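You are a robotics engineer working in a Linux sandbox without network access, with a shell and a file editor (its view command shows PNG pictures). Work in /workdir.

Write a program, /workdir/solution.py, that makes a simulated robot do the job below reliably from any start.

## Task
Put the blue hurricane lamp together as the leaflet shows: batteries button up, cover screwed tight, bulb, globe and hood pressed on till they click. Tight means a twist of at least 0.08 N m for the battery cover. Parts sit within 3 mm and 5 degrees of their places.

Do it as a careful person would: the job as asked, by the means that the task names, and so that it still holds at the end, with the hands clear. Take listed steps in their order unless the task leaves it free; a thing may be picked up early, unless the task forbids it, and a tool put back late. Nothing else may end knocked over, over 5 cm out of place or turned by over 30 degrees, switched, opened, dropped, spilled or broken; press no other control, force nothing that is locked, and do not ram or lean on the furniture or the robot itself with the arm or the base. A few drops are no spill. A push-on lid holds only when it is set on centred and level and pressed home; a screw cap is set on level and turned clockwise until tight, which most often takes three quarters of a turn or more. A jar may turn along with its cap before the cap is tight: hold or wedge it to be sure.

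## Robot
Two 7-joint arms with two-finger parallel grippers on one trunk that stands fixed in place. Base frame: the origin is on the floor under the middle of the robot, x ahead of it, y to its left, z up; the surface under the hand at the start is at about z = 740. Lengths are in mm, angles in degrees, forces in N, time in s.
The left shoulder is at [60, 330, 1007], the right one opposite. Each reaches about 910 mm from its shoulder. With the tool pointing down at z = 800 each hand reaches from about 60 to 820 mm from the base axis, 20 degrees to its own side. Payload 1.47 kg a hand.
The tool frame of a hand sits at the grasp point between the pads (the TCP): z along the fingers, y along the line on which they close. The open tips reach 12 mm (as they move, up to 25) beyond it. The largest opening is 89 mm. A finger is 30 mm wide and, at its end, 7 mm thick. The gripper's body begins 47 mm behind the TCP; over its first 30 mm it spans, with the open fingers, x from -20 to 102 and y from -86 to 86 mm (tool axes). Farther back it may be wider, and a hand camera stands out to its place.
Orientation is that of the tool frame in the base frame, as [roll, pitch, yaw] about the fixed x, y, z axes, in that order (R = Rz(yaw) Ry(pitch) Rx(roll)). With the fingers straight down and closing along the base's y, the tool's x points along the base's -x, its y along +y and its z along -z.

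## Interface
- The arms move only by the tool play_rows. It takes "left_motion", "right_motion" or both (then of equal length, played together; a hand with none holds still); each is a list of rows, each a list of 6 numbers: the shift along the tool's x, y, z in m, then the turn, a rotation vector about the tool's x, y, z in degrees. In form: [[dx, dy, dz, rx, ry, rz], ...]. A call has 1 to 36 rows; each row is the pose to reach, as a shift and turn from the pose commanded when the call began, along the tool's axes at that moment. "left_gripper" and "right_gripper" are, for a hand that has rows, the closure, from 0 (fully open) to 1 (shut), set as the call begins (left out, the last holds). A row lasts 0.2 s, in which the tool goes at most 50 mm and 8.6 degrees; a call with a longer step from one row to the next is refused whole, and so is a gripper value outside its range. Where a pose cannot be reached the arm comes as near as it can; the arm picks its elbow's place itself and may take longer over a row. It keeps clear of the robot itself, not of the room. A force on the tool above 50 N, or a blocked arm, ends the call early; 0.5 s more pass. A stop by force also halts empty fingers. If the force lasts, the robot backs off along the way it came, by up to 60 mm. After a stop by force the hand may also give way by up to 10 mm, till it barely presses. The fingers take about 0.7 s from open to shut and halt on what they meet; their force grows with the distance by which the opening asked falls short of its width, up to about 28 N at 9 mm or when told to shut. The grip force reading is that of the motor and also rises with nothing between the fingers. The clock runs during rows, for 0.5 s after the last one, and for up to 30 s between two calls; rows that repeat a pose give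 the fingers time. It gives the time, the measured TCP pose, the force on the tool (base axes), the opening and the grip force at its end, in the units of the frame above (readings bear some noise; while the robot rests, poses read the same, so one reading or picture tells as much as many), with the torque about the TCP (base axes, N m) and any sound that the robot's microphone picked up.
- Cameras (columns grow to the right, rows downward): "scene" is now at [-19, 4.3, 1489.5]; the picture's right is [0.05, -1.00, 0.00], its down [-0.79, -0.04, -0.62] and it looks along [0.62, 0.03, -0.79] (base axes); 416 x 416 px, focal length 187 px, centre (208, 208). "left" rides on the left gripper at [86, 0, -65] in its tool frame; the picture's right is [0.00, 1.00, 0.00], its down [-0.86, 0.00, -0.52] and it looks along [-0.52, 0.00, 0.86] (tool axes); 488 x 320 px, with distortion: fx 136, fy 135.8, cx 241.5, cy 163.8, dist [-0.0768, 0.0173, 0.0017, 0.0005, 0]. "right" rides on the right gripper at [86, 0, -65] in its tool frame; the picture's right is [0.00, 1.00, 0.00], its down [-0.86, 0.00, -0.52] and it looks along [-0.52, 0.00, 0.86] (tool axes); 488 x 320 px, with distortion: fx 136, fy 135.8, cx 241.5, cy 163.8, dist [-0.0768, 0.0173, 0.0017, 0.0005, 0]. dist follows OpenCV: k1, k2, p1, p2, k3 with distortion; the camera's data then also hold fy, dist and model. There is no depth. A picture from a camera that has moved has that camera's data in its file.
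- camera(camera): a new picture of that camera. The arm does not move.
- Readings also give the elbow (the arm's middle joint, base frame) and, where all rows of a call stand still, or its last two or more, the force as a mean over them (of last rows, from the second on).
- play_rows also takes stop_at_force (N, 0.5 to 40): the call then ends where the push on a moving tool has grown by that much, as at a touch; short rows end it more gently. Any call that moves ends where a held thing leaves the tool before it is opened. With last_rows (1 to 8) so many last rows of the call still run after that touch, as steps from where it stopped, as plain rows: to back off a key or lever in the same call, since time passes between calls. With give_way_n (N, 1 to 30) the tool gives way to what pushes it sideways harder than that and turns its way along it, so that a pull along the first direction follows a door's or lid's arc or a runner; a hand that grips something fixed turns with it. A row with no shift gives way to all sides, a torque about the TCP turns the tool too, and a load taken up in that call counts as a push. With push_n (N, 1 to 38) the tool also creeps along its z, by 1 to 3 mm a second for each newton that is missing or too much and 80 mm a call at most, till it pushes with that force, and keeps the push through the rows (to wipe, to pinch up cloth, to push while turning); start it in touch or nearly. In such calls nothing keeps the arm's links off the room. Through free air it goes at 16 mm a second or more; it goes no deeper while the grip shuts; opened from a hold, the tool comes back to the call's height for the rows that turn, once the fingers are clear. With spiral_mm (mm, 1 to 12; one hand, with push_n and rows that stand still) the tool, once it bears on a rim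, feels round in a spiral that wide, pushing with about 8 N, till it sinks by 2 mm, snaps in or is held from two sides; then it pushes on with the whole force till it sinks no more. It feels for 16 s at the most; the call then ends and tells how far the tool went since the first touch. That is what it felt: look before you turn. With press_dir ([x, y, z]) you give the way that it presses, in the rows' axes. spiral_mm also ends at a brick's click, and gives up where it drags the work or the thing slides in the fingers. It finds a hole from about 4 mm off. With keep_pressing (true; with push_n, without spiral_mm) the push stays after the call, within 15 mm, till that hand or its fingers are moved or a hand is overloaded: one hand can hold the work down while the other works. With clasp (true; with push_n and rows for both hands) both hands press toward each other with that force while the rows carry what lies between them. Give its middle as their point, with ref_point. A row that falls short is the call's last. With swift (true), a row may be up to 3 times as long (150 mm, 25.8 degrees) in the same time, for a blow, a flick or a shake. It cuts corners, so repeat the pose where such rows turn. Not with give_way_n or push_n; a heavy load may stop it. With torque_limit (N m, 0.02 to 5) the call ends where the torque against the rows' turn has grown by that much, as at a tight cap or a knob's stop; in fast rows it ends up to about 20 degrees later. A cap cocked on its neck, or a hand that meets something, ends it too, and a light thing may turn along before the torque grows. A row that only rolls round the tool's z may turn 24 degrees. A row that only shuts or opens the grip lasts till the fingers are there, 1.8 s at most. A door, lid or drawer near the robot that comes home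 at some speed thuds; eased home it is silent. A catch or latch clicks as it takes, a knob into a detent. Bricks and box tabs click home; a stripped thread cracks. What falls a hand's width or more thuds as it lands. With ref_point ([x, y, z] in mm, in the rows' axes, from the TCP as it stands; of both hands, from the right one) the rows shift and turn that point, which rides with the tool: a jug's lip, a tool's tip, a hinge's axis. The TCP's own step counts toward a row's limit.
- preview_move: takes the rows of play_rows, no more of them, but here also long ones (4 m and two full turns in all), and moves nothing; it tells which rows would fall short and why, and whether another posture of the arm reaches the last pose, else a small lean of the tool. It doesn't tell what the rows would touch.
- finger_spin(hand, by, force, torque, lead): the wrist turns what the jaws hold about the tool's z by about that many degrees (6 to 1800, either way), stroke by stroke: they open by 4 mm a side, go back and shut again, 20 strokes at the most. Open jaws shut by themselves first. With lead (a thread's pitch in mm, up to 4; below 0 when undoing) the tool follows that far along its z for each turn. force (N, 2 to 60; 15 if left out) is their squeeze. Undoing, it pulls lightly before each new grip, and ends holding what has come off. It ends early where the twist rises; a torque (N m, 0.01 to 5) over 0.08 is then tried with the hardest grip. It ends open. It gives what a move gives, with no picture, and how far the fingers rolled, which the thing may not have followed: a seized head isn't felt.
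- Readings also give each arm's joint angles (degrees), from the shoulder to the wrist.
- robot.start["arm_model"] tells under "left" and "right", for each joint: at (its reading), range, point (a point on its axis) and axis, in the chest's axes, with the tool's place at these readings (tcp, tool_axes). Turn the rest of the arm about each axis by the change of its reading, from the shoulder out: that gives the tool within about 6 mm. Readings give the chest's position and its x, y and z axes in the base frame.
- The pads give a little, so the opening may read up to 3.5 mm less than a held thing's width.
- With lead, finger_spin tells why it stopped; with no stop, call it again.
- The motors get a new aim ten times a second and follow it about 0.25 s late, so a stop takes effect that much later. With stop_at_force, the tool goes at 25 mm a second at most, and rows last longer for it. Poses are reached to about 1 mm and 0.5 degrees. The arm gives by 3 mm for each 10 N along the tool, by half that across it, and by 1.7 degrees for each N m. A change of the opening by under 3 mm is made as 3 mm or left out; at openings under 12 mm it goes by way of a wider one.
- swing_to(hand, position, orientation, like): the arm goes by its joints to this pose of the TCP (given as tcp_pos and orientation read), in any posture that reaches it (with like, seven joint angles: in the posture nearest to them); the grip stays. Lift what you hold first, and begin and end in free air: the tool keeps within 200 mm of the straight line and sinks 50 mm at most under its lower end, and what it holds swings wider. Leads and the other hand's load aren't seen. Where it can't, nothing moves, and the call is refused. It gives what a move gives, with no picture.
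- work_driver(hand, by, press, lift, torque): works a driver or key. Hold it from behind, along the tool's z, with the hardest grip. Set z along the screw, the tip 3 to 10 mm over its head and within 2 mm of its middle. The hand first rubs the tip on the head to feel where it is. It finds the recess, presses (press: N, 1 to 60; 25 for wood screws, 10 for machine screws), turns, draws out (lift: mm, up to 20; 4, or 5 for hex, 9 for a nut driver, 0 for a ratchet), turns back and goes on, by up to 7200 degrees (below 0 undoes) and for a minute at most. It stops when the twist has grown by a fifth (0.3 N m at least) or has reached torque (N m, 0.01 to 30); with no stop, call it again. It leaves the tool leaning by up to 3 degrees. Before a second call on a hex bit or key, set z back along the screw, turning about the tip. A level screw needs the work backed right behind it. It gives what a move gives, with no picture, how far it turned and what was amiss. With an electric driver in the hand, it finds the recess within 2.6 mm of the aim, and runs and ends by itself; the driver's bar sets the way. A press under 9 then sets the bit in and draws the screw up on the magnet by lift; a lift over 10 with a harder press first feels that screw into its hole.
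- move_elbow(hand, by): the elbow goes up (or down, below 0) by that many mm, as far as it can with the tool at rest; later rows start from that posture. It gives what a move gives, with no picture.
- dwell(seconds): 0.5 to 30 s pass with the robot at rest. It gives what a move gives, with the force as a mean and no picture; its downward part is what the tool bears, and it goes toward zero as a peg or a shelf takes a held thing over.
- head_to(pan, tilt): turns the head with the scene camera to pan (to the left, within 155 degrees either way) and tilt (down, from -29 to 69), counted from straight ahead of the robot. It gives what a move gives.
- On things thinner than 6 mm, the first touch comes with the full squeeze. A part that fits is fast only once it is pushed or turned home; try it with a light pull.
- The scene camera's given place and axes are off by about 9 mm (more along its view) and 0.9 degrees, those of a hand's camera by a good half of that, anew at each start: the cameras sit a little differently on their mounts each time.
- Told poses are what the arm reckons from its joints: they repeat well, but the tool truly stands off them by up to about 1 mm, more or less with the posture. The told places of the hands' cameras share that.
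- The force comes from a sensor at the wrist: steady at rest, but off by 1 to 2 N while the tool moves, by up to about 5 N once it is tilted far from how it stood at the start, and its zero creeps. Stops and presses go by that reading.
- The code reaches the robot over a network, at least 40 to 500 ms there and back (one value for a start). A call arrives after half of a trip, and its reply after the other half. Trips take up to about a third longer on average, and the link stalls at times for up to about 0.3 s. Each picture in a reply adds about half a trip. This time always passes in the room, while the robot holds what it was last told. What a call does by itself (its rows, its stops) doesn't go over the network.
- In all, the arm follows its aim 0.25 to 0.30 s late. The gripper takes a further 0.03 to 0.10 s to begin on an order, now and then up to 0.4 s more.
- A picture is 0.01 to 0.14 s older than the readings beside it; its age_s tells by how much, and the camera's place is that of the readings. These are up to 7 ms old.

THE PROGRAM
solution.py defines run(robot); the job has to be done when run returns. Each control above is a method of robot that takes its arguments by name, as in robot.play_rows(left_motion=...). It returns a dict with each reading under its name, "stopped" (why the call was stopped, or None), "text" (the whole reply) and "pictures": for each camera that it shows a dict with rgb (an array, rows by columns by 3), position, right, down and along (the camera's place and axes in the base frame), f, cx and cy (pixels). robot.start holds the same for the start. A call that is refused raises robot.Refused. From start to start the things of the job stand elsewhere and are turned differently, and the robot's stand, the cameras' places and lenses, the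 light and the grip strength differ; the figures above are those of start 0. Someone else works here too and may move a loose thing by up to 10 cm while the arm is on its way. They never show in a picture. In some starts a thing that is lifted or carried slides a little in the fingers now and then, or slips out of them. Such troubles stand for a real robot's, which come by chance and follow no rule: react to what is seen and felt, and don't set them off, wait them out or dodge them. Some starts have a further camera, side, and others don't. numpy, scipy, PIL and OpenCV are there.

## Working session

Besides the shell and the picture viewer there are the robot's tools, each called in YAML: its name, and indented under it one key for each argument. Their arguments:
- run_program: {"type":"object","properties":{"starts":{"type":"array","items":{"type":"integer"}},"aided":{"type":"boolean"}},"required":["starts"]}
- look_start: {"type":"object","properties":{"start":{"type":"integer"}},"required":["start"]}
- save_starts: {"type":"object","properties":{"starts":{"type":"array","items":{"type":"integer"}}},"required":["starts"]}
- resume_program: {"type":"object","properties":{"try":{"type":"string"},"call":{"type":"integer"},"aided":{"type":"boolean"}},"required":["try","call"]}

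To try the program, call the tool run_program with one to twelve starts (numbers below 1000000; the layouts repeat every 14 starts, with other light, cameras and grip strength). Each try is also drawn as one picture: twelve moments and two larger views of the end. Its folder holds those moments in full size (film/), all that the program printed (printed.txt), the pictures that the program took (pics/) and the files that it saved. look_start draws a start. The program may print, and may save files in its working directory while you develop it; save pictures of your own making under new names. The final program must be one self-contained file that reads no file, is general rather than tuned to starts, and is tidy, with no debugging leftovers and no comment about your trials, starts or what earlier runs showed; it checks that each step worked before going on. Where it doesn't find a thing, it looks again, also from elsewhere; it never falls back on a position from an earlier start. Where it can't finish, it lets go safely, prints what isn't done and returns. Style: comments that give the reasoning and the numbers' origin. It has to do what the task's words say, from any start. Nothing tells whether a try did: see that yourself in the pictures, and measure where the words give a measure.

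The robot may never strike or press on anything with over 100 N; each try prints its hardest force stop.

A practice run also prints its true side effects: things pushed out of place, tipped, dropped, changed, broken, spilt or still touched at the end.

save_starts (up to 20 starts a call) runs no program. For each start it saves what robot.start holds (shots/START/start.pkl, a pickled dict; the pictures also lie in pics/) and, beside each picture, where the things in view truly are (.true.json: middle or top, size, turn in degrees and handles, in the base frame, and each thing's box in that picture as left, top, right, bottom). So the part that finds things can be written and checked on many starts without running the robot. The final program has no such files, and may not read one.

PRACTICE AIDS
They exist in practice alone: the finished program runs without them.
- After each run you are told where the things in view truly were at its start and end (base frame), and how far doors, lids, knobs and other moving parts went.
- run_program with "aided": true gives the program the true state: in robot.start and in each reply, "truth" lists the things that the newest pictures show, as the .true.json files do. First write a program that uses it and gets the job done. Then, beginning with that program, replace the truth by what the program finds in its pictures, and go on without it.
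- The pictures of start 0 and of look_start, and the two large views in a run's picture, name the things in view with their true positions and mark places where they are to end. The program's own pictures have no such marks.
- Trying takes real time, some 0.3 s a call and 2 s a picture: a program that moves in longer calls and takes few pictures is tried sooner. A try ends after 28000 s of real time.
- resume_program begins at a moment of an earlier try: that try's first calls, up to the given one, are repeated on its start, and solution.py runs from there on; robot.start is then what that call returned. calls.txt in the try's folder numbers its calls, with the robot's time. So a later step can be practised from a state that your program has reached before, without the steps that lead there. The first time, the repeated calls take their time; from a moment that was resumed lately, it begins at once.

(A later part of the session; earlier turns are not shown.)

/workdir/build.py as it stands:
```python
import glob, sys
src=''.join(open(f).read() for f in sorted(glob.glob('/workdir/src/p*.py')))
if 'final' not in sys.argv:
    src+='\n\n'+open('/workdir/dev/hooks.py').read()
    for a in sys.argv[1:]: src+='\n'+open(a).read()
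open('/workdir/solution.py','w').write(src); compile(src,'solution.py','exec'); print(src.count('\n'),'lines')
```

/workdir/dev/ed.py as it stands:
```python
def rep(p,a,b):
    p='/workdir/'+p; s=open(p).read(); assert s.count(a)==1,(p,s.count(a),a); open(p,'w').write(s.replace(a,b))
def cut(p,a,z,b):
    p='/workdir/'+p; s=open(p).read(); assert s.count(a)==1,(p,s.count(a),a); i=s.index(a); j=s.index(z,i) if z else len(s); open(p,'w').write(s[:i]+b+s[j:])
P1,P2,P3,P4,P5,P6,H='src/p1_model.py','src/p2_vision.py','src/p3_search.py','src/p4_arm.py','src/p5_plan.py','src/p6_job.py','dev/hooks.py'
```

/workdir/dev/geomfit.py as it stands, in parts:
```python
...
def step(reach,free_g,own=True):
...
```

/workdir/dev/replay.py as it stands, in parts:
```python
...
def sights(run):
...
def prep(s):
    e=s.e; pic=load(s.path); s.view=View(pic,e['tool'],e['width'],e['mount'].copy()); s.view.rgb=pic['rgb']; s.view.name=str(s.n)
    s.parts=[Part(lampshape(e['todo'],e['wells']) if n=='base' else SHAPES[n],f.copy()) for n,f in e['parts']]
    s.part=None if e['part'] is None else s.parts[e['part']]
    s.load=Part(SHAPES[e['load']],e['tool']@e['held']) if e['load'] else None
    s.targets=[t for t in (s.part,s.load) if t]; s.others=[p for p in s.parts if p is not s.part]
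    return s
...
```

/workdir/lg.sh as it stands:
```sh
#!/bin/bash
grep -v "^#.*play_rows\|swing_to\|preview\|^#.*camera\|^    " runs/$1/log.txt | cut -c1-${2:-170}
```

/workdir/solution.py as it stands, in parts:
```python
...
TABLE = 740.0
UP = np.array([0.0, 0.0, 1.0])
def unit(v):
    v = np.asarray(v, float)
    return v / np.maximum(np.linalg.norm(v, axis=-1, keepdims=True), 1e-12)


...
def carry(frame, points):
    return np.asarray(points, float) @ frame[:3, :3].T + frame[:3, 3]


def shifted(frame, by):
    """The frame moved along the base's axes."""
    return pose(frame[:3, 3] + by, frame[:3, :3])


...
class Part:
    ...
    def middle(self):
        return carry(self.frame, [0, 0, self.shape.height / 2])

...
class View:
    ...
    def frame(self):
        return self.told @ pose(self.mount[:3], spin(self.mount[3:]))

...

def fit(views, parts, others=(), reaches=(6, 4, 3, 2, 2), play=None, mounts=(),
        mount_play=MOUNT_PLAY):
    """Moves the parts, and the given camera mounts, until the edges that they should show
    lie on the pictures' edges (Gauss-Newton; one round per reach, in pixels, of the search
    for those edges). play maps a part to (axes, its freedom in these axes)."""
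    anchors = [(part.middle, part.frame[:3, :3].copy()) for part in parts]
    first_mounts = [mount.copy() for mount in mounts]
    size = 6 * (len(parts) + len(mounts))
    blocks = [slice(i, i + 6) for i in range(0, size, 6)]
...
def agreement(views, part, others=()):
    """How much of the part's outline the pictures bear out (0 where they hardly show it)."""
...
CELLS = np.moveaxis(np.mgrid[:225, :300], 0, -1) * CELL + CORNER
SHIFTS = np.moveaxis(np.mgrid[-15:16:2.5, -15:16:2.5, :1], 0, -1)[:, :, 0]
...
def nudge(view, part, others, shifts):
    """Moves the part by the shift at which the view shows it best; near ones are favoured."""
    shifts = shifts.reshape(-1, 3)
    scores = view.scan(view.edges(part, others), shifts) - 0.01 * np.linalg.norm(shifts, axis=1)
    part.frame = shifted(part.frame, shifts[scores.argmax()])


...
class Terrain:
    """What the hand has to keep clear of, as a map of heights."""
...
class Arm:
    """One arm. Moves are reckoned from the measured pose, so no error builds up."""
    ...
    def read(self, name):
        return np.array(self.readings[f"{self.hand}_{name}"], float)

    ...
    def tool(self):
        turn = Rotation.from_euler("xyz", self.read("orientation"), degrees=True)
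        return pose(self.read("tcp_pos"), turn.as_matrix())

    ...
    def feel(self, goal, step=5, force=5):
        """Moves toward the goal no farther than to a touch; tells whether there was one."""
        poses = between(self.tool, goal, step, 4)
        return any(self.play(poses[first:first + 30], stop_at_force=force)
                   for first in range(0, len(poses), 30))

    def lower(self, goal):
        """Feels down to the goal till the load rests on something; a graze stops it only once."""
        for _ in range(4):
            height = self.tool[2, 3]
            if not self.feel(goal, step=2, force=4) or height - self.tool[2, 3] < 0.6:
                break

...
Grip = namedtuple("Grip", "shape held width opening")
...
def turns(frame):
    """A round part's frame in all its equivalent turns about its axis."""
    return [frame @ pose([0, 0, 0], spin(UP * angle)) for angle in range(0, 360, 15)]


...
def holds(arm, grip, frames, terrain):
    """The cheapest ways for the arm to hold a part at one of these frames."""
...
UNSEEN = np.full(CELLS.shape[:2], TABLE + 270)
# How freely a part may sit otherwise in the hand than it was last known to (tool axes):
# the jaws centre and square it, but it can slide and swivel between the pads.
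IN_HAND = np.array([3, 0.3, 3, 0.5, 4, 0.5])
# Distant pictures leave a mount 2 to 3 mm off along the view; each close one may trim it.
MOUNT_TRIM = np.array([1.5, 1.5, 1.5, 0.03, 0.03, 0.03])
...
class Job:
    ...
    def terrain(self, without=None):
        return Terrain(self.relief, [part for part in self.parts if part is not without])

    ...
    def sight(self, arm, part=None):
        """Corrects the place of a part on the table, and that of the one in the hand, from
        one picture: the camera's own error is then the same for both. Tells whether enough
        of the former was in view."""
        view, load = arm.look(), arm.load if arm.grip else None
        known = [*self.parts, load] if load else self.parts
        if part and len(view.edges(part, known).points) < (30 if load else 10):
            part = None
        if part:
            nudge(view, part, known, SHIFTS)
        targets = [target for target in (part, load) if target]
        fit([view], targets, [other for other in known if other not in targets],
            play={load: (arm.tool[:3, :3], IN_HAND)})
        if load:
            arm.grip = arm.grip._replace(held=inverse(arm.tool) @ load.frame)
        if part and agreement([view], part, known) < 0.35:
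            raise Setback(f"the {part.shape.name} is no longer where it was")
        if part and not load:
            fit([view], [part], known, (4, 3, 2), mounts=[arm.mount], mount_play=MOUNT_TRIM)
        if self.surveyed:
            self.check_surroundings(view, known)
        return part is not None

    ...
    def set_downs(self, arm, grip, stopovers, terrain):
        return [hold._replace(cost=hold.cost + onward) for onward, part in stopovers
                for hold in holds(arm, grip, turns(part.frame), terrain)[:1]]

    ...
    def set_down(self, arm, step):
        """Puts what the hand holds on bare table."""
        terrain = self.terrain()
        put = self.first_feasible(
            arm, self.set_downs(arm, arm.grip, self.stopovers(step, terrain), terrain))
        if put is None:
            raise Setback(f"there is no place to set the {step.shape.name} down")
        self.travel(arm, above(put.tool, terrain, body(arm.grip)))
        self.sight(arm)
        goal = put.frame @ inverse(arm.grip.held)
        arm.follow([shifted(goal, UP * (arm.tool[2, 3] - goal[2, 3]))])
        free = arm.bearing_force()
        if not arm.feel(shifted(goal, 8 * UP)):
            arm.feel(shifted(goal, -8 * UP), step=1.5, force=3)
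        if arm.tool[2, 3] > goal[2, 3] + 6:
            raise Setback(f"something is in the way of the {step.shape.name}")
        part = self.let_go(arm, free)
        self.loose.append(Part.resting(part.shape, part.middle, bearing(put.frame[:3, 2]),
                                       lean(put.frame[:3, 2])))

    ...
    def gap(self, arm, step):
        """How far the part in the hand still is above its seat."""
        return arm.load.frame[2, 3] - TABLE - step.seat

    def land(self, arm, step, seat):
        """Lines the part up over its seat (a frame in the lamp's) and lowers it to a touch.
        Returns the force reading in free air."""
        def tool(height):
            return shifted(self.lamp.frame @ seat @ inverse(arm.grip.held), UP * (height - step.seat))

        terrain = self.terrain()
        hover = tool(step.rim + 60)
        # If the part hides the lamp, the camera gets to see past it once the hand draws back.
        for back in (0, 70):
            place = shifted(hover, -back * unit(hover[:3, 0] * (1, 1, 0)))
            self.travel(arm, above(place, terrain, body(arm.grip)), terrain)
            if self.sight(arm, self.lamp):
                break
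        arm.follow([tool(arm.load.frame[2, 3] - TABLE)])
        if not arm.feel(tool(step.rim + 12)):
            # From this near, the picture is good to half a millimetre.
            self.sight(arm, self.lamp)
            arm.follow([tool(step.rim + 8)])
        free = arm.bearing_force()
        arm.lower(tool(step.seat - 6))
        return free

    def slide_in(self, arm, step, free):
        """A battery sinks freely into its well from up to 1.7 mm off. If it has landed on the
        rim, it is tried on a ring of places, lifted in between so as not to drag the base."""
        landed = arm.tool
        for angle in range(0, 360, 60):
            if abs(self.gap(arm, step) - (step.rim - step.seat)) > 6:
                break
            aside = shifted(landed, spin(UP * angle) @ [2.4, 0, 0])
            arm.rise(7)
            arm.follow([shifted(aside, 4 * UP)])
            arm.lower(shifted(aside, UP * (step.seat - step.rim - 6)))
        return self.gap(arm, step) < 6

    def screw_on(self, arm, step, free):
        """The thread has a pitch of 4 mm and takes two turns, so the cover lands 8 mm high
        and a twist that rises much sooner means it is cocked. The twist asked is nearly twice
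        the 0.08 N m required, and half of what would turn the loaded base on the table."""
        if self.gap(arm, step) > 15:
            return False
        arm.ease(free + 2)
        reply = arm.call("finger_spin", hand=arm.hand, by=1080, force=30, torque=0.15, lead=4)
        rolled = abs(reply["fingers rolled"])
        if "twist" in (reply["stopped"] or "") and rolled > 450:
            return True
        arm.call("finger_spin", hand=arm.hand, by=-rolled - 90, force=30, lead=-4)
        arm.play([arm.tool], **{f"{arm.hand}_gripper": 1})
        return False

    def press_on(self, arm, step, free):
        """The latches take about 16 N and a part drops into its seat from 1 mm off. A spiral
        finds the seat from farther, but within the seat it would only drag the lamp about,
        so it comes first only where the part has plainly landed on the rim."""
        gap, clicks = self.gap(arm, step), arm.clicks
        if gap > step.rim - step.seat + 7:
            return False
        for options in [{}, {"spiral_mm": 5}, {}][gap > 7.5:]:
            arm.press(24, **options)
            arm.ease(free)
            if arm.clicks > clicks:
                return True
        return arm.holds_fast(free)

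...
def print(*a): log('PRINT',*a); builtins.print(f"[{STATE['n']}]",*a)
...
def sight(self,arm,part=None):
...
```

```bash
cd /workdir/dev && cat > e.py <<'E'
from ed import *
rep(P6,"[gap > 7.5:]","[int(gap > 7.5):]")
cut(P6,"# How freely a part may sit otherwise","# Distant pictures","")
rep(P6,'''        if part:
            nudge(view, part, known, SHIFTS)
        targets = [target for target in (part, load) if target]
        fit([view], targets, [other for other in known if other not in targets],
            play={load: (arm.tool[:3, :3], IN_HAND)})
        if load:
''','''        targets, play = [target for target in (part, load) if target], {}
        if part:
            nudge(view, part, known, SHIFTS)
        if load:
            axes, freedom = play[load] = in_hand(view, load)
            nudge(view, load, known, SHIFTS[2:-2, 2:-2] * (freedom[:3] > 1) @ axes.T)
        fit([view], targets, [other for other in known if other not in targets], play=play)
        # Against the room instead of the table, a pale part may show too poorly to go by.
        if load and agreement([view], load, known) > 0.45:
''')
rep(P2,'''def fit(views''','''def in_hand(view, part):
    """Axes (across the view, along it, between the jaws) and the freedom in them of a part
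    in the hand. The jaws centre and square it, but it can slide and swivel between the pads.
    Only a large part shows its range by its size."""
    jaws = view.tool[:3, 1]
    across = unit(np.cross(part.middle - view.frame[:3, 3], jaws))
    depth, swivel = (3, 4) if part.shape.radius > 15 else (0.2, 0.5)
    return (np.c_[across, np.cross(jaws, across), jaws],
            np.array([3, depth, 0.3, 0.5, 0.5, swivel]))


def fit(views''')
rep(P6,'''        return [hold._replace(cost=hold.cost + onward) for onward, part in stopovers
                for hold in holds(arm, grip, turns(part.frame), terrain)[:1]]''','''        """These end 4 mm over the table, as the fingertips may reach as low as the part."""
        return [hold._replace(cost=hold.cost + onward) for onward, part in stopovers
                for hold in holds(arm, grip, turns(shifted(part.frame, 4 * UP)), terrain)[:1]]''')
rep(P6,'''            arm.feel(shifted(goal, -8 * UP), step=1.5, force=3)
''','''            arm.lower(shifted(goal, -14 * UP))
''')
rep(P6,"arm.lower(tool(step.seat - 6))","arm.lower(tool(step.seat - 12))")
rep(P6,"(step.rim - step.seat)) > 6:","(step.rim - step.seat)) > 10:")
rep(P6,"step.seat - step.rim - 6)))","step.seat - step.rim - 12)))")
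rep(P6,"return self.gap(arm, step) < 6","return self.gap(arm, step) < 10")
rep(P6,"if self.gap(arm, step) > 15:","if self.gap(arm, step) > 18:")
rep(P6,"step.rim - step.seat + 7:","step.rim - step.seat + 10:")
rep(P6,'''        return Terrain(self.relief, [part''','''        relief = self.relief
        if without in self.loose and self.setbacks > 2:
            # What seems to lie right by the part may be a mere shadow, and the fingers feel
            # their way down in any case.
            near = np.linalg.norm(CELLS - without.middle[:2], axis=-1) < 60
            relief = np.where(near & (relief <= TABLE + 20), TABLE, relief)
        return Terrain(relief, [part''')
E
python3 e.py && cd .. && python3 build.py && python3 -m pyflakes solution.py 2>&1 | head; cd dev; cat > t19.py <<'E'
# replays Job.sight offline and prints errors against the truth
from replay import *
for f in sorted(glob.glob('/workdir/src/p[456]*.py')): exec(compile(open(f).read(),f,'exec'),globals())
import replay
class FA:
    load=Arm.load
    def look(s): return s.v
def terr(e,p):
    c=[t for t in e['truth'] if p.shape.name in t['name'] and 'holder' not in t['name'] and (p.shape.name!='battery' or 'yellow' in t['name'])]
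    m=carry(p.frame,[0,0,20]) if p.shape.name=='base' else p.middle
    return min((m-t['centre'] for t in c),key=np.linalg.norm) if c else m*np.nan
for r in sys.argv[2:]:
    h=None
    for n,s in sights(r).items():
        e=s.e
        if not e['load']: h=None; continue
        if sys.argv[1] not in (e['load'],'all'): continue
        prep(s); h=e['held'] if h is None else h
        a=FA(); a.v=s.view; a.tool=s.tool; a.mount=s.view.mount; a.grip=Grip(s.load.shape,h,0,0)
        j=Job.__new__(Job); j.lamp,*j.loose=s.parts; j.surveyed=False
        try: j.sight(a,s.part)
        except Setback as x: print(x)
        h=a.grip.held
        if s.part: print(r,n,e['load'],'rel',(terr(e,a.load)-terr(e,s.part)).round(1),'agree',round(agreement([s.view],a.load,s.parts),2))
E
python3 t19.py bulb 030_start{7,8,9,10,12,13} 028_start{2,3,4,6}; python3 t19.py all 030_start9 028_start6
```

```text
1435 lines
python3.13: No module named pyflakes
030_start7 155 bulb rel [-0.   1.7 -0.3] agree 0.35
030_start7 158 bulb rel [ 0.9  1.  -0.6] agree 0.36
030_start8 200 bulb rel [ 0.7 -0.3  1.5] agree 0.64
030_start8 203 bulb rel [-0.1 -1.1  1.5] agree 0.6
030_start9 287 bulb rel [-1.8 -0.  -3.9] agree 0.25
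030_start9 290 bulb rel [-1.1  0.7 -5.8] agree 0.26
030_start10 177 bulb rel [ 1.6 -0.9  0.3] agree 0.33
030_start10 180 bulb rel [ 0.9 -0.7  0.3] agree 0.31
030_start12 139 bulb rel [ 1.3  0.5 -0.1] agree 0.35
030_start12 142 bulb rel [1.4 0.5 0.1] agree 0.34
030_start13 171 bulb rel [-2.4 -1.3 -0.9] agree 0.3
030_start13 174 bulb rel [-2.2 -0.6 -0.7] agree 0.27
028_start2 224 bulb rel [-0.5 -1.3  2. ] agree 0.55
028_start2 227 bulb rel [-0.7  1.3  1.9] agree 0.61
028_start3 163 bulb rel [-0.8  1.5 -0.4] agree 0.35
028_start3 166 bulb rel [-0.6  0.9 -0.4] agree 0.37
028_start4 244 bulb rel [-0.3  0.4  2.1] agree 0.58
028_start4 247 bulb rel [-1.4 -0.5  1.7] agree 0.58
028_start6 202 bulb rel [1.3 0.3 1.3] agree 0.46
028_start6 205 bulb rel [ 1.9 -0.7  1.4] agree 0.47
030_start9 43 battery rel [-0.8  2.  -0.9] agree 0.77
030_start9 46 battery rel [-0.6  1.3 -0.4] agree 0.79
030_start9 112 battery rel [-0.8  0.1 -0.6] agree 0.72
030_start9 115 battery rel [-1.1  0.1 -2.1] agree 0.69
030_start9 155 battery rel [-0.5  1.1 -1. ] agree 0.72
030_start9 158 battery rel [-0.4  0.6 -0.4] agree 0.68
030_start9 260 cover rel [ 1.9 -0.5  0.2] agree 0.67
030_start9 263 cover rel [ 0.4 -0.6  0.1] agree 0.65
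030_start9 287 bulb rel [-1.8 -0.  -3.9] agree 0.25
030_start9 290 bulb rel [-1.1  0.7 -5.8] agree 0.26
028_start6 43 battery rel [-0.4  0.2 -0.4] agree 0.76
028_start6 46 battery rel [-0.5  0.2 -0.9] agree 0.75
028_start6 67 battery rel [-1.3 -0.1 -3.1] agree 0.68
028_start6 70 battery rel [-0.6  0.2 -1.7] agree 0.75
028_start6 91 battery rel [ 0.5  3.1 -1.6] agree 0.8
028_start6 94 battery rel [-0.4  2.3 -1.5] agree 0.78
028_start6 154 cover rel [ 1.6 -0.3 -0.3] agree 0.78
028_start6 157 cover rel [ 1.2 -0.3  0.2] agree 0.75
028_start6 202 bulb rel [1.3 0.3 1.3] agree 0.46
028_start6 205 bulb rel [ 1.9 -0.7  1.4] agree 0.47
028_start6 254 globe rel [0.4 0.9 1.6] agree 0.46
028_start6 257 globe rel [ 0.2 -0.4 -0.2] agree 0.63
028_start6 286 hood rel [-2.6 -6.5  0.7] agree 0.73
028_start6 289 hood rel [ 0.9 -2.4  0.8] agree 0.73
```

run_program:
  starts: [11]
  aided: true

```text
start 11: the program ran to its end; ended at 535 s after 291 calls; force stops 0; side effects: none; picture: runs/031_start11/film.png
truly, at the start (base frame, mm): lamp base middle [509.0, 51.0, 760.0], turned -25.0 degrees; yellow battery middle [717.0, 118.0, 770.0], turned 12.0 degrees; yellow battery middle [543.0, 248.0, 770.0], turned 82.0 degrees; yellow battery middle [642.0, 116.0, 770.0], turned -155.0 degrees; battery cover middle [491.0, -123.0, 773.0], turned 51.0 degrees; lamp bulb middle [785.0, 118.0, 751.0], turned -138.0 degrees; lamp globe middle [647.0, 270.0, 769.0], turned 35.0 degrees; lamp hood middle [701.0, -89.0, 763.0], turned 33.0 degrees; bulb holder middle [730.0, 40.0, 748.0], turned -90.0 degrees
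truly, at the end (base frame, mm): lamp base middle [509.0, 54.0, 760.0], turned -39.0 degrees; yellow battery middle [522.0, 71.0, 777.0], turned -100.0 degrees; yellow battery middle [487.0, 56.0, 777.0], turned 78.0 degrees; yellow battery middle [516.0, 34.0, 777.0], turned 137.0 degrees; battery cover middle [509.0, 54.0, 803.0], turned 61.0 degrees; lamp bulb middle [509.0, 54.0, 850.0], turned -91.0 degrees; lamp globe middle [509.0, 54.0, 856.0], turned 55.0 degrees; lamp hood middle [509.0, 54.0, 914.0], turned 67.0 degrees; driftwood stick middle [640.0, 505.0, 747.0], turned 1.0 degrees; driftwood stick middle [650.0, 565.0, 747.0], turned -2.0 degrees
[42] Setback: the battery has slipped out of the left hand.
[291] The lamp is put together.
291 calls, clock 534.8, real 306s
```

```bash
cd /workdir && ./lg.sh 031_start11 180 | sed 's/mount.*//' | grep -A60 "FASTEN cover"
```

```text
FASTEN cover gap 7.6 -> 0.2 True
CHOOSE bulb left grip 19 cost 1.0+1.9 pick [781.8 122.9 770.5] tw -19 put [450.7 -81.8 774.5] tw 20 1.6s
  sight bulb moved [-3.2  0.   0. ] -0.9 agree 0.67 err [0.5 0.  0.2] at [785, 118, 751] y-138 tilt 88/88 
  held bulb moved [-0.8  0.  -0.9] [-0.  -0.1  0. ] agree 0.57 err [-0.6  0.6  0.1] at [785, 117, 791] y-147 tilt 87/88 TRUEHELD [ 0.5  0.2 20.6]
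  held bulb moved [ 0.1 -0.1 -0. ] [-0.  -0.1  0.1] agree 0.56 err [-0.4 -0.7  0.5] at [458, -84, 825] y-142 tilt 87/88 TRUEHELD [-0.3 -0.8 20.7]
CHOOSE bulb right grip 1 cost 0.6+1.1 pick [472.4 -94.4 771.6] tw -46 put [506.6  32.4 867. ] tw 58 0.1s
  sight bulb moved [ 0.8  0.  -0. ] -1.3 agree 0.70 err [ 0.4 -0.4  0.2] at [458, -86, 751] y-136 tilt 88/88 
  held bulb moved [0. 0. 0.] [0. 0. 0.] agree 0.29 err [-0.  -0.3 -0.3] at [458, -86, 791] y-140 tilt 87/88 TRUEHELD [-1.  -0.2 26.2]
  sight base moved [ 0.3 -1.6  0. ] -0.0 agree 0.73 err [ 2.  -1.7  0. ] at [508, 52, 760] y-39 tilt 0/0 
  held bulb moved [ 0.3 -0.   0.2] [ 0.  -0.3  0. ] agree 0.53 err [-0.1  0.2 -0.2] at [510, 52, 922] y-91 tilt 1/0 TRUEHELD [-0.3  0.1 26.5]
  sight base moved [-2.1  0.5  0. ] -0.0 agree 0.81 err [-0.1 -1.1  0. ] at [508, 52, 760] y-39 tilt 0/0 
  held bulb moved [-0.9  0.1 -0.8] [0.1 0.2 0.1] agree 0.63 err [ 0.5 -1.6 -0.7] at [509, 51, 874] y-91 tilt 1/0 TRUEHELD [ 0.2 -0.6 26.6]
FASTEN bulb gap 1.9 -> 0.2 True
CHOOSE globe left grip 0 cost 0.7+1.1 pick [640.4 284.4 778.9] tw -66 put [514.1  58.6 870.7] tw 63 0.2s
  sight globe moved [-2.2 -1.7  0. ] 0.1 agree 0.82 err [-0.7  0.4 -0. ] at [647, 270, 769] y35 tilt 90/90 
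  held globe moved [-0.5 -0.  -0.6] [ 0.  -1.2 -0. ] agree 0.79 err [-1.2  0.7  0.7] at [646, 270, 809] y36 tilt 90/89 TRUEHELD [ 5.5 -0.6 17.1]
  sight base moved [2.2 4.5 0. ] -0.0 agree 0.82 err [2.1 3.4 0. ] at [508, 52, 760] y-39 tilt 0/0 
  held globe moved [ 2.7 -0.1  1.2] [ 0.1  0.4 -0.1] agree 0.50 err [ 0.5  0.9 -0.8] at [508, 51, 937] y56 tilt 0/0 TRUEHELD [ 6.3  0.2 17.4]
  sight base moved [-0.8 -1.5 -0. ] -1.2 agree 0.66 err [1.3 1.8 0. ] at [508, 52, 760] y-39 tilt 0/0 
  held globe moved [-0.7 -0.2 -0.6] [ 0.2 -0.2 -0.2] agree 0.53 err [ 1.2  1.3 -0.3] at [509, 54, 876] y56 tilt 0/0 TRUEHELD [ 5.5 -0.2 17.6]
FASTEN globe gap 1.4 -> 0.1 True
CHOOSE hood right grip 3 cost 0.3+0.3 pick [698.1 -91.4 792.5] tw -6 put [505.   50.8 943.5] tw -7 0.1s
  sight hood moved [-0.9 -1.   0. ] 0.1 agree 0.85 err [ 1.3 -2.   0.5] at [701, -89, 763] y33 tilt 0/0 
  held hood moved [ 0.6  0.4 -0.3] [-0.4 -0.6 -0.2] agree 0.74 err [ 1.  -0.5  0.4] at [701, -90, 804] y32 tilt 0/1 TRUEHELD [-7.6 -0.5 28.2]
  sight base moved [0. 0. 0.] 0.0 agree 0.64 err [0.3 0.8 0. ] at [509, 53, 760] y-39 tilt 0/0 
  held hood moved [-0.6  0.4 -0.3] [-0.6  0.2 -0.3] agree 0.70 err [ 1.  -0.6  0.8] at [507, 53, 979] y67 tilt 0/1 TRUEHELD [-7.7 -0.8 28.5]
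  sight base moved [-0.3 -0.6 -0. ] 0.0 agree 0.74 err [0.  0.2 0. ] at [509, 53, 760] y-39 tilt 0/0 
  held hood moved [ 0.6  0.3 -0.6] [-0.2 -0.  -0.1] agree 0.71 err [0.7 0.  0.9] at [463, 0, 981] y67 tilt 1/1 TRUEHELD [-7.5  0.  27.9]
  sight base moved [0. 0. 0.] 0.0 agree 0.69 err [0.  0.2 0. ] at [509, 53, 760] y-39 tilt 0/0 
  held hood moved [-0.3  0.2  0.1] [-0.2  0.1 -0.1] agree 0.73 err [ 0.9 -0.2  1.2] at [508, 53, 932] y68 tilt 1/0 TRUEHELD [-8.  -0.1 28.3]
FASTEN hood gap 2.8 -> -0.1 True
PRINT The lamp is put together.
```

run_program:
  starts: [99,100,101,102,103,104,105,106,107,108,110,111]
  aided: true

```text
start 99: the program ran to its end; ended at 576 s after 274 calls; force stops 0; side effects: none; picture: runs/032_start99/film.png
truly, at the start (base frame, mm): lamp base middle [514.0, 150.0, 760.0], turned 21.0 degrees; yellow battery middle [802.0, 117.0, 770.0], turned -146.0 degrees; yellow battery middle [665.0, 203.0, 770.0], turned -34.0 degrees; yellow battery middle [594.0, 280.0, 770.0], turned 163.0 degrees; battery cover middle [483.0, -11.0, 773.0], turned -134.0 degrees; lamp bulb middle [781.0, -133.0, 751.0], turned -3.0 degrees; lamp globe middle [646.0, 60.0, 769.0], turned -14.0 degrees; lamp hood middle [628.0, -76.0, 763.0], turned -107.0 degrees; driftwood stick middle [640.0, 505.0, 747.0], turned 1.0 degrees; bulb holder middle [730.0, 40.0, 748.0], turned -90.0 degrees; driftwood stick middle [650.0, 565.0, 747.0], turned -2.0 degrees
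truly, at the end (base frame, mm): lamp base middle [514.0, 153.0, 760.0], turned 13.0 degrees; battery cover middle [514.0, 153.0, 803.0], turned -126.0 degrees; lamp globe middle [514.0, 153.0, 856.0], turned -104.0 degrees; lamp hood middle [514.0, 153.0, 914.0], turned -48.0 degrees; driftwood stick middle [640.0, 505.0, 747.0], turned 1.0 degrees; driftwood stick middle [650.0, 565.0, 747.0], turned -2.0 degrees
[211] Setback: the hood is no longer where it was.
[274] The lamp is put together.
274 calls, clock 575.5, real 349s

start 100: the program ran to its end; ended at 528 s after 263 calls; force stops 0; side effects: none; picture: runs/032_start100/film.png
truly, at the start (base frame, mm): lamp base middle [732.0, 268.0, 760.0], turned -138.0 degrees; yellow battery middle [558.0, 273.0, 770.0], turned 153.0 degrees; yellow battery middle [707.0, 416.0, 770.0], turned -104.0 degrees; yellow battery middle [415.0, 274.0, 770.0], turned 11.0 degrees; battery cover middle [629.0, 103.0, 773.0], turned 10.0 degrees; lamp bulb middle [516.0, 201.0, 751.0], turned -100.0 degrees; lamp globe middle [501.0, 86.0, 769.0], turned -48.0 degrees; lamp hood middle [747.0, 4.0, 763.0], turned -174.0 degrees; driftwood stick middle [640.0, 605.0, 747.0], turned 1.0 degrees; bulb holder middle [730.0, 140.0, 748.0], turned -90.0 degrees; driftwood stick middle [650.0, 665.0, 747.0], turned -2.0 degrees
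truly, at the end (base frame, mm): lamp base middle [731.0, 268.0, 760.0], turned -160.0 degrees; battery cover middle [731.0, 268.0, 803.0], turned 37.0 degrees; lamp globe middle [731.0, 268.0, 856.0], turned 171.0 degrees; lamp hood middle [731.0, 268.0, 914.0], turned -154.0 degrees; driftwood stick middle [640.0, 605.0, 747.0], turned 1.0 degrees
[35] Setback: the battery is no longer where it was.
[263] The lamp is put together.
263 calls, clock 528.1, real 320s

start 101: the program ran to its end; ended at 727 s after 359 calls; force stops 0; side effects: none; picture: runs/032_start101/film.png
truly, at the start (base frame, mm): lamp base middle [466.0, 452.0, 760.0], turned 160.0 degrees; yellow battery middle [607.0, 278.0, 770.0], turned 71.0 degrees; yellow battery middle [703.0, 52.0, 770.0], turned 14.0 degrees; yellow battery middle [419.0, 251.0, 770.0], turned 47.0 degrees; battery cover middle [524.0, 139.0, 773.0], turned -159.0 degrees; lamp bulb middle [793.0, 33.0, 751.0], turned 40.0 degrees; lamp globe middle [742.0, 250.0, 769.0], turned -21.0 degrees; lamp hood middle [606.0, -32.0, 763.0], turned -60.0 degrees; bulb holder middle [730.0, 140.0, 748.0], turned -90.0 degrees
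truly, at the end (base frame, mm): lamp base middle [464.0, 454.0, 760.0], turned 154.0 degrees; battery cover middle [464.0, 454.0, 803.0], turned -87.0 degrees; lamp globe middle [464.0, 454.0, 856.0], turned 107.0 degrees; lamp hood middle [464.0, 454.0, 914.0], turned -29.0 degrees; driftwood stick middle [640.0, 605.0, 747.0], turned 1.0 degrees
[180] The bulb has not gone home; lining it up again.
[203] The bulb has not gone home; lining it up again.
[205] Setback: the base is no longer where it was.
[359] The lamp is put together.
359 calls, clock 726.4, real 439s

start 102: the program ran to its end; ended at 472 s after 262 calls; force stops 0; side effects: none; picture: runs/032_start102/film.png
truly, at the start (base frame, mm): lamp base middle [661.0, -174.0, 760.0], turned -18.0 degrees; yellow battery middle [646.0, 158.0, 770.0], turned -115.0 degrees; yellow battery middle [580.0, 134.0, 770.0], turned -79.0 degrees; yellow battery middle [616.0, 241.0, 770.0], turned 77.0 degrees; battery cover middle [435.0, 129.0, 773.0], turned 108.0 degrees; lamp bulb middle [478.0, 283.0, 751.0], turned 80.0 degrees; lamp globe middle [561.0, 335.0, 769.0], turned -82.0 degrees; lamp hood middle [575.0, 24.0, 763.0], turned 137.0 degrees; bulb holder middle [680.0, 40.0, 748.0], turned -90.0 degrees
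truly, at the end (base frame, mm): lamp base middle [662.0, -174.0, 760.0], turned -27.0 degrees; yellow battery middle [674.0, -193.0, 777.0], turned 112.0 degrees; yellow battery middle [641.0, -175.0, 777.0], turned -121.0 degrees; yellow battery middle [672.0, -154.0, 777.0], turned 65.0 degrees; battery cover middle [662.0, -174.0, 803.0], turned 68.0 degrees; lamp bulb middle [662.0, -174.0, 850.0], turned 147.0 degrees; lamp globe middle [662.0, -174.0, 856.0], turned 146.0 degrees; lamp hood middle [662.0, -174.0, 914.0], turned 118.0 degrees; driftwood stick middle [590.0, 505.0, 747.0], turned 1.0 degrees; driftwood stick middle [600.0, 565.0, 747.0], turned -2.0 degrees; driftwood stick middle [620.0, 625.0, 747.0], turned -2.0 degrees
[262] The lamp is put together.
262 calls, clock 471.8, real 305s

start 103: the program ran to its end; ended at 1552 s after 755 calls; force stops 0; side effects: lamp globe on the floor; picture: runs/032_start103/film.png
truly, at the start (base frame, mm): lamp base middle [560.0, 100.0, 760.0], turned -90.0 degrees; yellow battery middle [632.0, 228.0, 770.0], turned 72.0 degrees; yellow battery middle [515.0, 311.0, 770.0], turned -161.0 degrees; yellow battery middle [574.0, 301.0, 770.0], turned 60.0 degrees; battery cover middle [558.0, -71.0, 773.0], turned -84.0 degrees; lamp bulb middle [462.0, 149.0, 751.0], turned -148.0 degrees; lamp globe middle [661.0, 341.0, 769.0], turned -137.0 degrees; lamp hood middle [354.0, 52.0, 763.0], turned -20.0 degrees; driftwood stick middle [590.0, 505.0, 747.0], turned 1.0 degrees; bulb holder middle [680.0, 40.0, 748.0], turned -90.0 degrees; driftwood stick middle [600.0, 565.0, 747.0], turned -2.0 degrees
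truly, at the end (base frame, mm): lamp base middle [558.0, 103.0, 760.0], turned -108.0 degrees; battery cover middle [558.0, 103.0, 803.0], turned -67.0 degrees; lamp bulb middle [558.0, 103.0, 850.0], turned -128.0 degrees; lamp globe middle [185.0, -664.0, 42.0], turned -104.0 degrees; lamp hood middle [354.0, 53.0, 763.0], turned -20.0 degrees; driftwood stick middle [590.0, 505.0, 747.0], turned 1.0 degrees; driftwood stick middle [600.0, 565.0, 747.0], turned -2.0 degrees; driftwood stick middle [620.0, 625.0, 747.0], turned -2.0 degrees
[185] Setback: the globe has slipped out of the right hand.
[279] Setback: the globe is not to be seen.
[373] Setback: neither hand can take the globe as it lies.
[467] Setback: neither hand can take the globe as it lies.
[561] Setback: neither hand can take the globe as it lies.
[655] Setback: neither hand can take the globe as it lies.
[749] Setback: neither hand can take the globe as it lies.
[755] Not done: globe, hood
755 calls, clock 1551.8, real 948s

start 104: the program ran to its end; ended at 733 s after 327 calls; force stops 0; side effects: none; picture: runs/032_start104/film.png
truly, at the start (base frame, mm): lamp base middle [512.0, 67.0, 760.0], turned -127.0 degrees; yellow battery middle [502.0, 263.0, 770.0], turned 163.0 degrees; yellow battery middle [634.0, 71.0, 770.0], turned 42.0 degrees; yellow battery middle [711.0, 259.0, 770.0], turned 58.0 degrees; battery cover middle [572.0, -114.0, 773.0], turned 25.0 degrees; lamp bulb middle [821.0, 338.0, 751.0], turned -9.0 degrees; lamp globe middle [729.0, 134.0, 769.0], turned 40.0 degrees; lamp hood middle [777.0, -90.0, 763.0], turned 11.0 degrees
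truly, at the end (base frame, mm): lamp base middle [508.0, 71.0, 760.0], turned -149.0 degrees; battery cover middle [508.0, 71.0, 803.0], turned 12.0 degrees; lamp bulb middle [508.0, 71.0, 850.0], turned -111.0 degrees; lamp globe middle [508.0, 71.0, 856.0], turned 16.0 degrees; lamp hood middle [508.0, 71.0, 914.0], turned 35.0 degrees
[126] Setback: neither hand can take the bulb as it lies.
[211] Setback: the globe is no longer where it was.
[327] The lamp is put together.
327 calls, clock 732.8, real 424s

start 105: the program ran to its end; ended at 517 s after 265 calls; force stops 0; side effects: none; picture: runs/032_start105/film.png
truly, at the start (base frame, mm): lamp base middle [392.0, 124.0, 760.0], turned 100.0 degrees; yellow battery middle [667.0, 170.0, 770.0], turned -51.0 degrees; yellow battery middle [596.0, 53.0, 770.0], turned 1.0 degrees; yellow battery middle [390.0, 244.0, 770.0], turned 104.0 degrees; battery cover middle [458.0, -24.0, 773.0], turned -145.0 degrees; lamp bulb middle [715.0, -160.0, 751.0], turned -41.0 degrees; lamp globe middle [662.0, 326.0, 769.0], turned -165.0 degrees; lamp hood middle [622.0, -57.0, 763.0], turned 25.0 degrees; bulb holder middle [680.0, 40.0, 748.0], turned -90.0 degrees; driftwood stick middle [590.0, 505.0, 747.0], turned 1.0 degrees; driftwood stick middle [600.0, 565.0, 747.0], turned -2.0 degrees
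truly, at the end (base frame, mm): lamp base middle [393.0, 125.0, 760.0], turned 88.0 degrees; yellow battery middle [405.0, 144.0, 777.0], turned -157.0 degrees; yellow battery middle [404.0, 106.0, 777.0], turned -17.0 degrees; yellow battery middle [372.0, 126.0, 777.0], turned 43.0 degrees; battery cover middle [393.0, 125.0, 803.0], turned -162.0 degrees; lamp bulb middle [393.0, 125.0, 850.0], turned -54.0 degrees; lamp globe middle [393.0, 125.0, 856.0], turned -90.0 degrees; lamp hood middle [393.0, 125.0, 914.0], turned 63.0 degrees; driftwood stick middle [590.0, 505.0, 747.0], turned 1.0 degrees; driftwood stick middle [600.0, 565.0, 747.0], turned -2.0 degrees; driftwood stick middle [620.0, 625.0, 747.0], turned -2.0 degrees
[200] Setback: the hood is no longer where it was.
[265] The lamp is put together.
265 calls, clock 517.4, real 321s

start 106: the program ran to its end; ended at 1119 s after 485 calls; force stops 0; side effects: lamp bulb on the floor; drift stick was pushed out of place; picture: runs/032_start106/film.png
truly, at the start (base frame, mm): lamp base middle [562.0, 77.0, 760.0], turned -18.0 degrees; yellow battery middle [408.0, 273.0, 770.0], turned 144.0 degrees; yellow battery middle [598.0, 328.0, 770.0], turned 155.0 degrees; yellow battery middle [614.0, 202.0, 770.0], turned 41.0 degrees; battery cover middle [430.0, -75.0, 773.0], turned -37.0 degrees; lamp bulb middle [762.0, -113.0, 751.0], turned -31.0 degrees; lamp globe middle [415.0, 155.0, 769.0], turned 134.0 degrees; lamp hood middle [622.0, -88.0, 763.0], turned 2.0 degrees; driftwood stick middle [590.0, 505.0, 747.0], turned 1.0 degrees; driftwood stick middle [600.0, 565.0, 747.0], turned -2.0 degrees; leaflet middle [844.0, 185.0, 873.0], turned -89.0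 degrees; driftwood stick middle [620.0, 625.0, 747.0], turned -2.0 degrees; bulb holder middle [680.0, 40.0, 748.0], turned -90.0 degrees
truly, at the end (base frame, mm): lamp base middle [564.0, 81.0, 760.0], turned -31.0 degrees; battery cover middle [564.0, 81.0, 803.0], turned -21.0 degrees; lamp globe middle [415.0, 155.0, 769.0], turned 134.0 degrees; lamp hood middle [623.0, -88.0, 763.0], turned 2.0 degrees; driftwood stick middle [590.0, 505.0, 747.0], turned 1.0 degrees; driftwood stick middle [345.0, -100.0, 747.0], turned 64.0 degrees; driftwood stick middle [600.0, 565.0, 747.0], turned -2.0 degrees
[133] Setback: the right hand has missed the bulb.
[168] Setback: neither hand can take the bulb as it lies.
[203] Setback: neither hand can take the bulb as it lies.
[277] The bulb has not gone home; lining it up again.
[285] The bulb has not gone home; lining it up again.
[293] The bulb has not gone home; lining it up again.
[293] Setback: the bulb won't go home.
[357] The bulb has not gone home; lining it up again.
[365] The bulb has not gone home; lining it up again.
[373] The bulb has not gone home; lining it up again.
[373] Setback: the bulb won't go home.
[428] Setback: the bulb has slipped out of the left hand.
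[485] Not done: bulb, globe, hood
485 calls, clock 1118.9, real 651s

start 107: the program ran to its end; ended at 537 s after 264 calls; force stops 0; side effects: none; picture: runs/032_start107/film.png
truly, at the start (base frame, mm): lamp base middle [557.0, 128.0, 760.0], turned 35.0 degrees; yellow battery middle [387.0, 139.0, 770.0], turned 5.0 degrees; yellow battery middle [578.0, 260.0, 770.0], turned 104.0 degrees; yellow battery middle [466.0, 317.0, 770.0], turned -146.0 degrees; battery cover middle [409.0, -51.0, 773.0], turned -26.0 degrees; lamp bulb middle [546.0, -48.0, 751.0], turned -9.0 degrees; lamp globe middle [727.0, 249.0, 769.0], turned -27.0 degrees; lamp hood middle [719.0, -89.0, 763.0], turned 179.0 degrees; bulb holder middle [680.0, 40.0, 748.0], turned -90.0 degrees
truly, at the end (base frame, mm): lamp base middle [557.0, 130.0, 760.0], turned 30.0 degrees; yellow battery middle [545.0, 110.0, 777.0], turned 5.0 degrees; yellow battery middle [547.0, 149.0, 777.0], turned 44.0 degrees; yellow battery middle [579.0, 130.0, 777.0], turned -147.0 degrees; battery cover middle [557.0, 130.0, 803.0], turned -56.0 degrees; lamp bulb middle [557.0, 130.0, 850.0], turned -99.0 degrees; lamp globe middle [557.0, 130.0, 856.0], turned 84.0 degrees; lamp hood middle [557.0, 130.0, 914.0], turned -154.0 degrees; driftwood stick middle [590.0, 505.0, 747.0], turned 1.0 degrees; driftwood stick middle [600.0, 565.0, 747.0], turned -2.0 degrees; driftwood stick middle [620.0, 625.0, 747.0], turned -2.0 degrees
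[112] Setback: the cover has slipped out of the left hand.
[264] The lamp is put together.
264 calls, clock 537.1, real 343s

start 108: the program ran to its end; ended at 462 s after 253 calls; force stops 0; side effects: none; picture: runs/032_start108/film.png
truly, at the start (base frame, mm): lamp base middle [580.0, 66.0, 760.0], turned 83.0 degrees; yellow battery middle [453.0, 61.0, 770.0], turned 54.0 degrees; yellow battery middle [473.0, 208.0, 770.0], turned 161.0 degrees; yellow battery middle [557.0, 217.0, 770.0], turned 2.0 degrees; battery cover middle [441.0, -100.0, 773.0], turned -134.0 degrees; lamp bulb middle [689.0, -47.0, 751.0], turned -81.0 degrees; lamp globe middle [676.0, 239.0, 782.0], turned -28.0 degrees; lamp hood middle [637.0, -135.0, 763.0], turned -27.0 degrees; bulb holder middle [680.0, 40.0, 748.0], turned -90.0 degrees; driftwood stick middle [590.0, 505.0, 747.0], turned 1.0 degrees
truly, at the end (base frame, mm): lamp base middle [581.0, 69.0, 760.0], turned 78.0 degrees; battery cover middle [581.0, 69.0, 803.0], turned -105.0 degrees; lamp bulb middle [581.0, 69.0, 850.0], turned -140.0 degrees; lamp globe middle [581.0, 69.0, 856.0], turned -39.0 degrees; lamp hood middle [581.0, 69.0, 914.0], turned -8.0 degrees; driftwood stick middle [590.0, 505.0, 747.0], turned 1.0 degrees; driftwood stick middle [600.0, 565.0, 747.0], turned -2.0 degrees; driftwood stick middle [620.0, 625.0, 747.0], turned -2.0 degrees
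[35] Setback: the battery is no longer where it was.
[253] The lamp is put together.
253 calls, clock 461.8, real 293s

start 110: the program ran to its end; ended at 468 s after 239 calls; force stops 0; side effects: none; picture: runs/032_start110/film.png
truly, at the start (base frame, mm): lamp base middle [536.0, 85.0, 760.0], turned 109.0 degrees; yellow battery middle [565.0, 371.0, 770.0], turned 157.0 degrees; yellow battery middle [485.0, 270.0, 770.0], turned -41.0 degrees; yellow battery middle [583.0, 240.0, 770.0], turned -102.0 degrees; battery cover middle [565.0, -103.0, 773.0], turned 64.0 degrees; lamp bulb middle [742.0, 36.0, 751.0], turned -49.0 degrees; lamp globe middle [703.0, 250.0, 769.0], turned -33.0 degrees; lamp hood middle [707.0, -86.0, 763.0], turned 49.0 degrees; bulb holder middle [680.0, 40.0, 748.0], turned -90.0 degrees
truly, at the end (base frame, mm): lamp base middle [534.0, 86.0, 760.0], turned 100.0 degrees; yellow battery middle [548.0, 70.0, 777.0], turned 106.0 degrees; yellow battery middle [542.0, 107.0, 777.0], turned -122.0 degrees; yellow battery middle [513.0, 83.0, 777.0], turned -77.0 degrees; battery cover middle [534.0, 86.0, 803.0], turned 88.0 degrees; lamp bulb middle [534.0, 86.0, 850.0], turned 163.0 degrees; lamp globe middle [534.0, 86.0, 856.0], turned -101.0 degrees; lamp hood middle [534.0, 86.0, 914.0], turned 69.0 degrees; driftwood stick middle [590.0, 505.0, 747.0], turned 1.0 degrees; driftwood stick middle [600.0, 565.0, 747.0], turned -2.0 degrees; driftwood stick middle [620.0, 625.0, 747.0], turned -2.0 degrees
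[239] The lamp is put together.
239 calls, clock 468.0, real 286s

start 111: the program ran to its end; ended at 530 s after 279 calls; force stops 0; side effects: none; picture: runs/032_start111/film.png
truly, at the start (base frame, mm): lamp base middle [556.0, 117.0, 760.0], turned 12.0 degrees; yellow battery middle [397.0, 104.0, 770.0], turned 157.0 degrees; yellow battery middle [751.0, 33.0, 770.0], turned -25.0 degrees; yellow battery middle [559.0, 233.0, 770.0], turned -14.0 degrees; battery cover middle [468.0, -105.0, 773.0], turned 106.0 degrees; lamp bulb middle [671.0, 220.0, 751.0], turned -85.0 degrees; lamp globe middle [707.0, 304.0, 769.0], turned -128.0 degrees; lamp hood middle [668.0, -124.0, 763.0], turned -47.0 degrees; bulb holder middle [680.0, 40.0, 748.0], turned -90.0 degrees
truly, at the end (base frame, mm): lamp base middle [557.0, 118.0, 760.0], turned 5.0 degrees; yellow battery middle [554.0, 140.0, 777.0], turned 132.0 degrees; yellow battery middle [539.0, 105.0, 777.0], turned -34.0 degrees; yellow battery middle [576.0, 109.0, 777.0], turned -24.0 degrees; battery cover middle [557.0, 118.0, 803.0], turned 129.0 degrees; lamp bulb middle [557.0, 118.0, 850.0], turned -118.0 degrees; lamp globe middle [557.0, 118.0, 856.0], turned 76.0 degrees; lamp hood middle [557.0, 118.0, 914.0], turned -17.0 degrees; driftwood stick middle [590.0, 505.0, 747.0], turned 1.0 degrees; driftwood stick middle [600.0, 565.0, 747.0], turned -2.0 degrees; driftwood stick middle [620.0, 625.0, 747.0], turned -2.0 degrees
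[154] Setback: the left hand has missed the bulb.
[279] The lamp is put together.
279 calls, clock 530.1, real 344s
```

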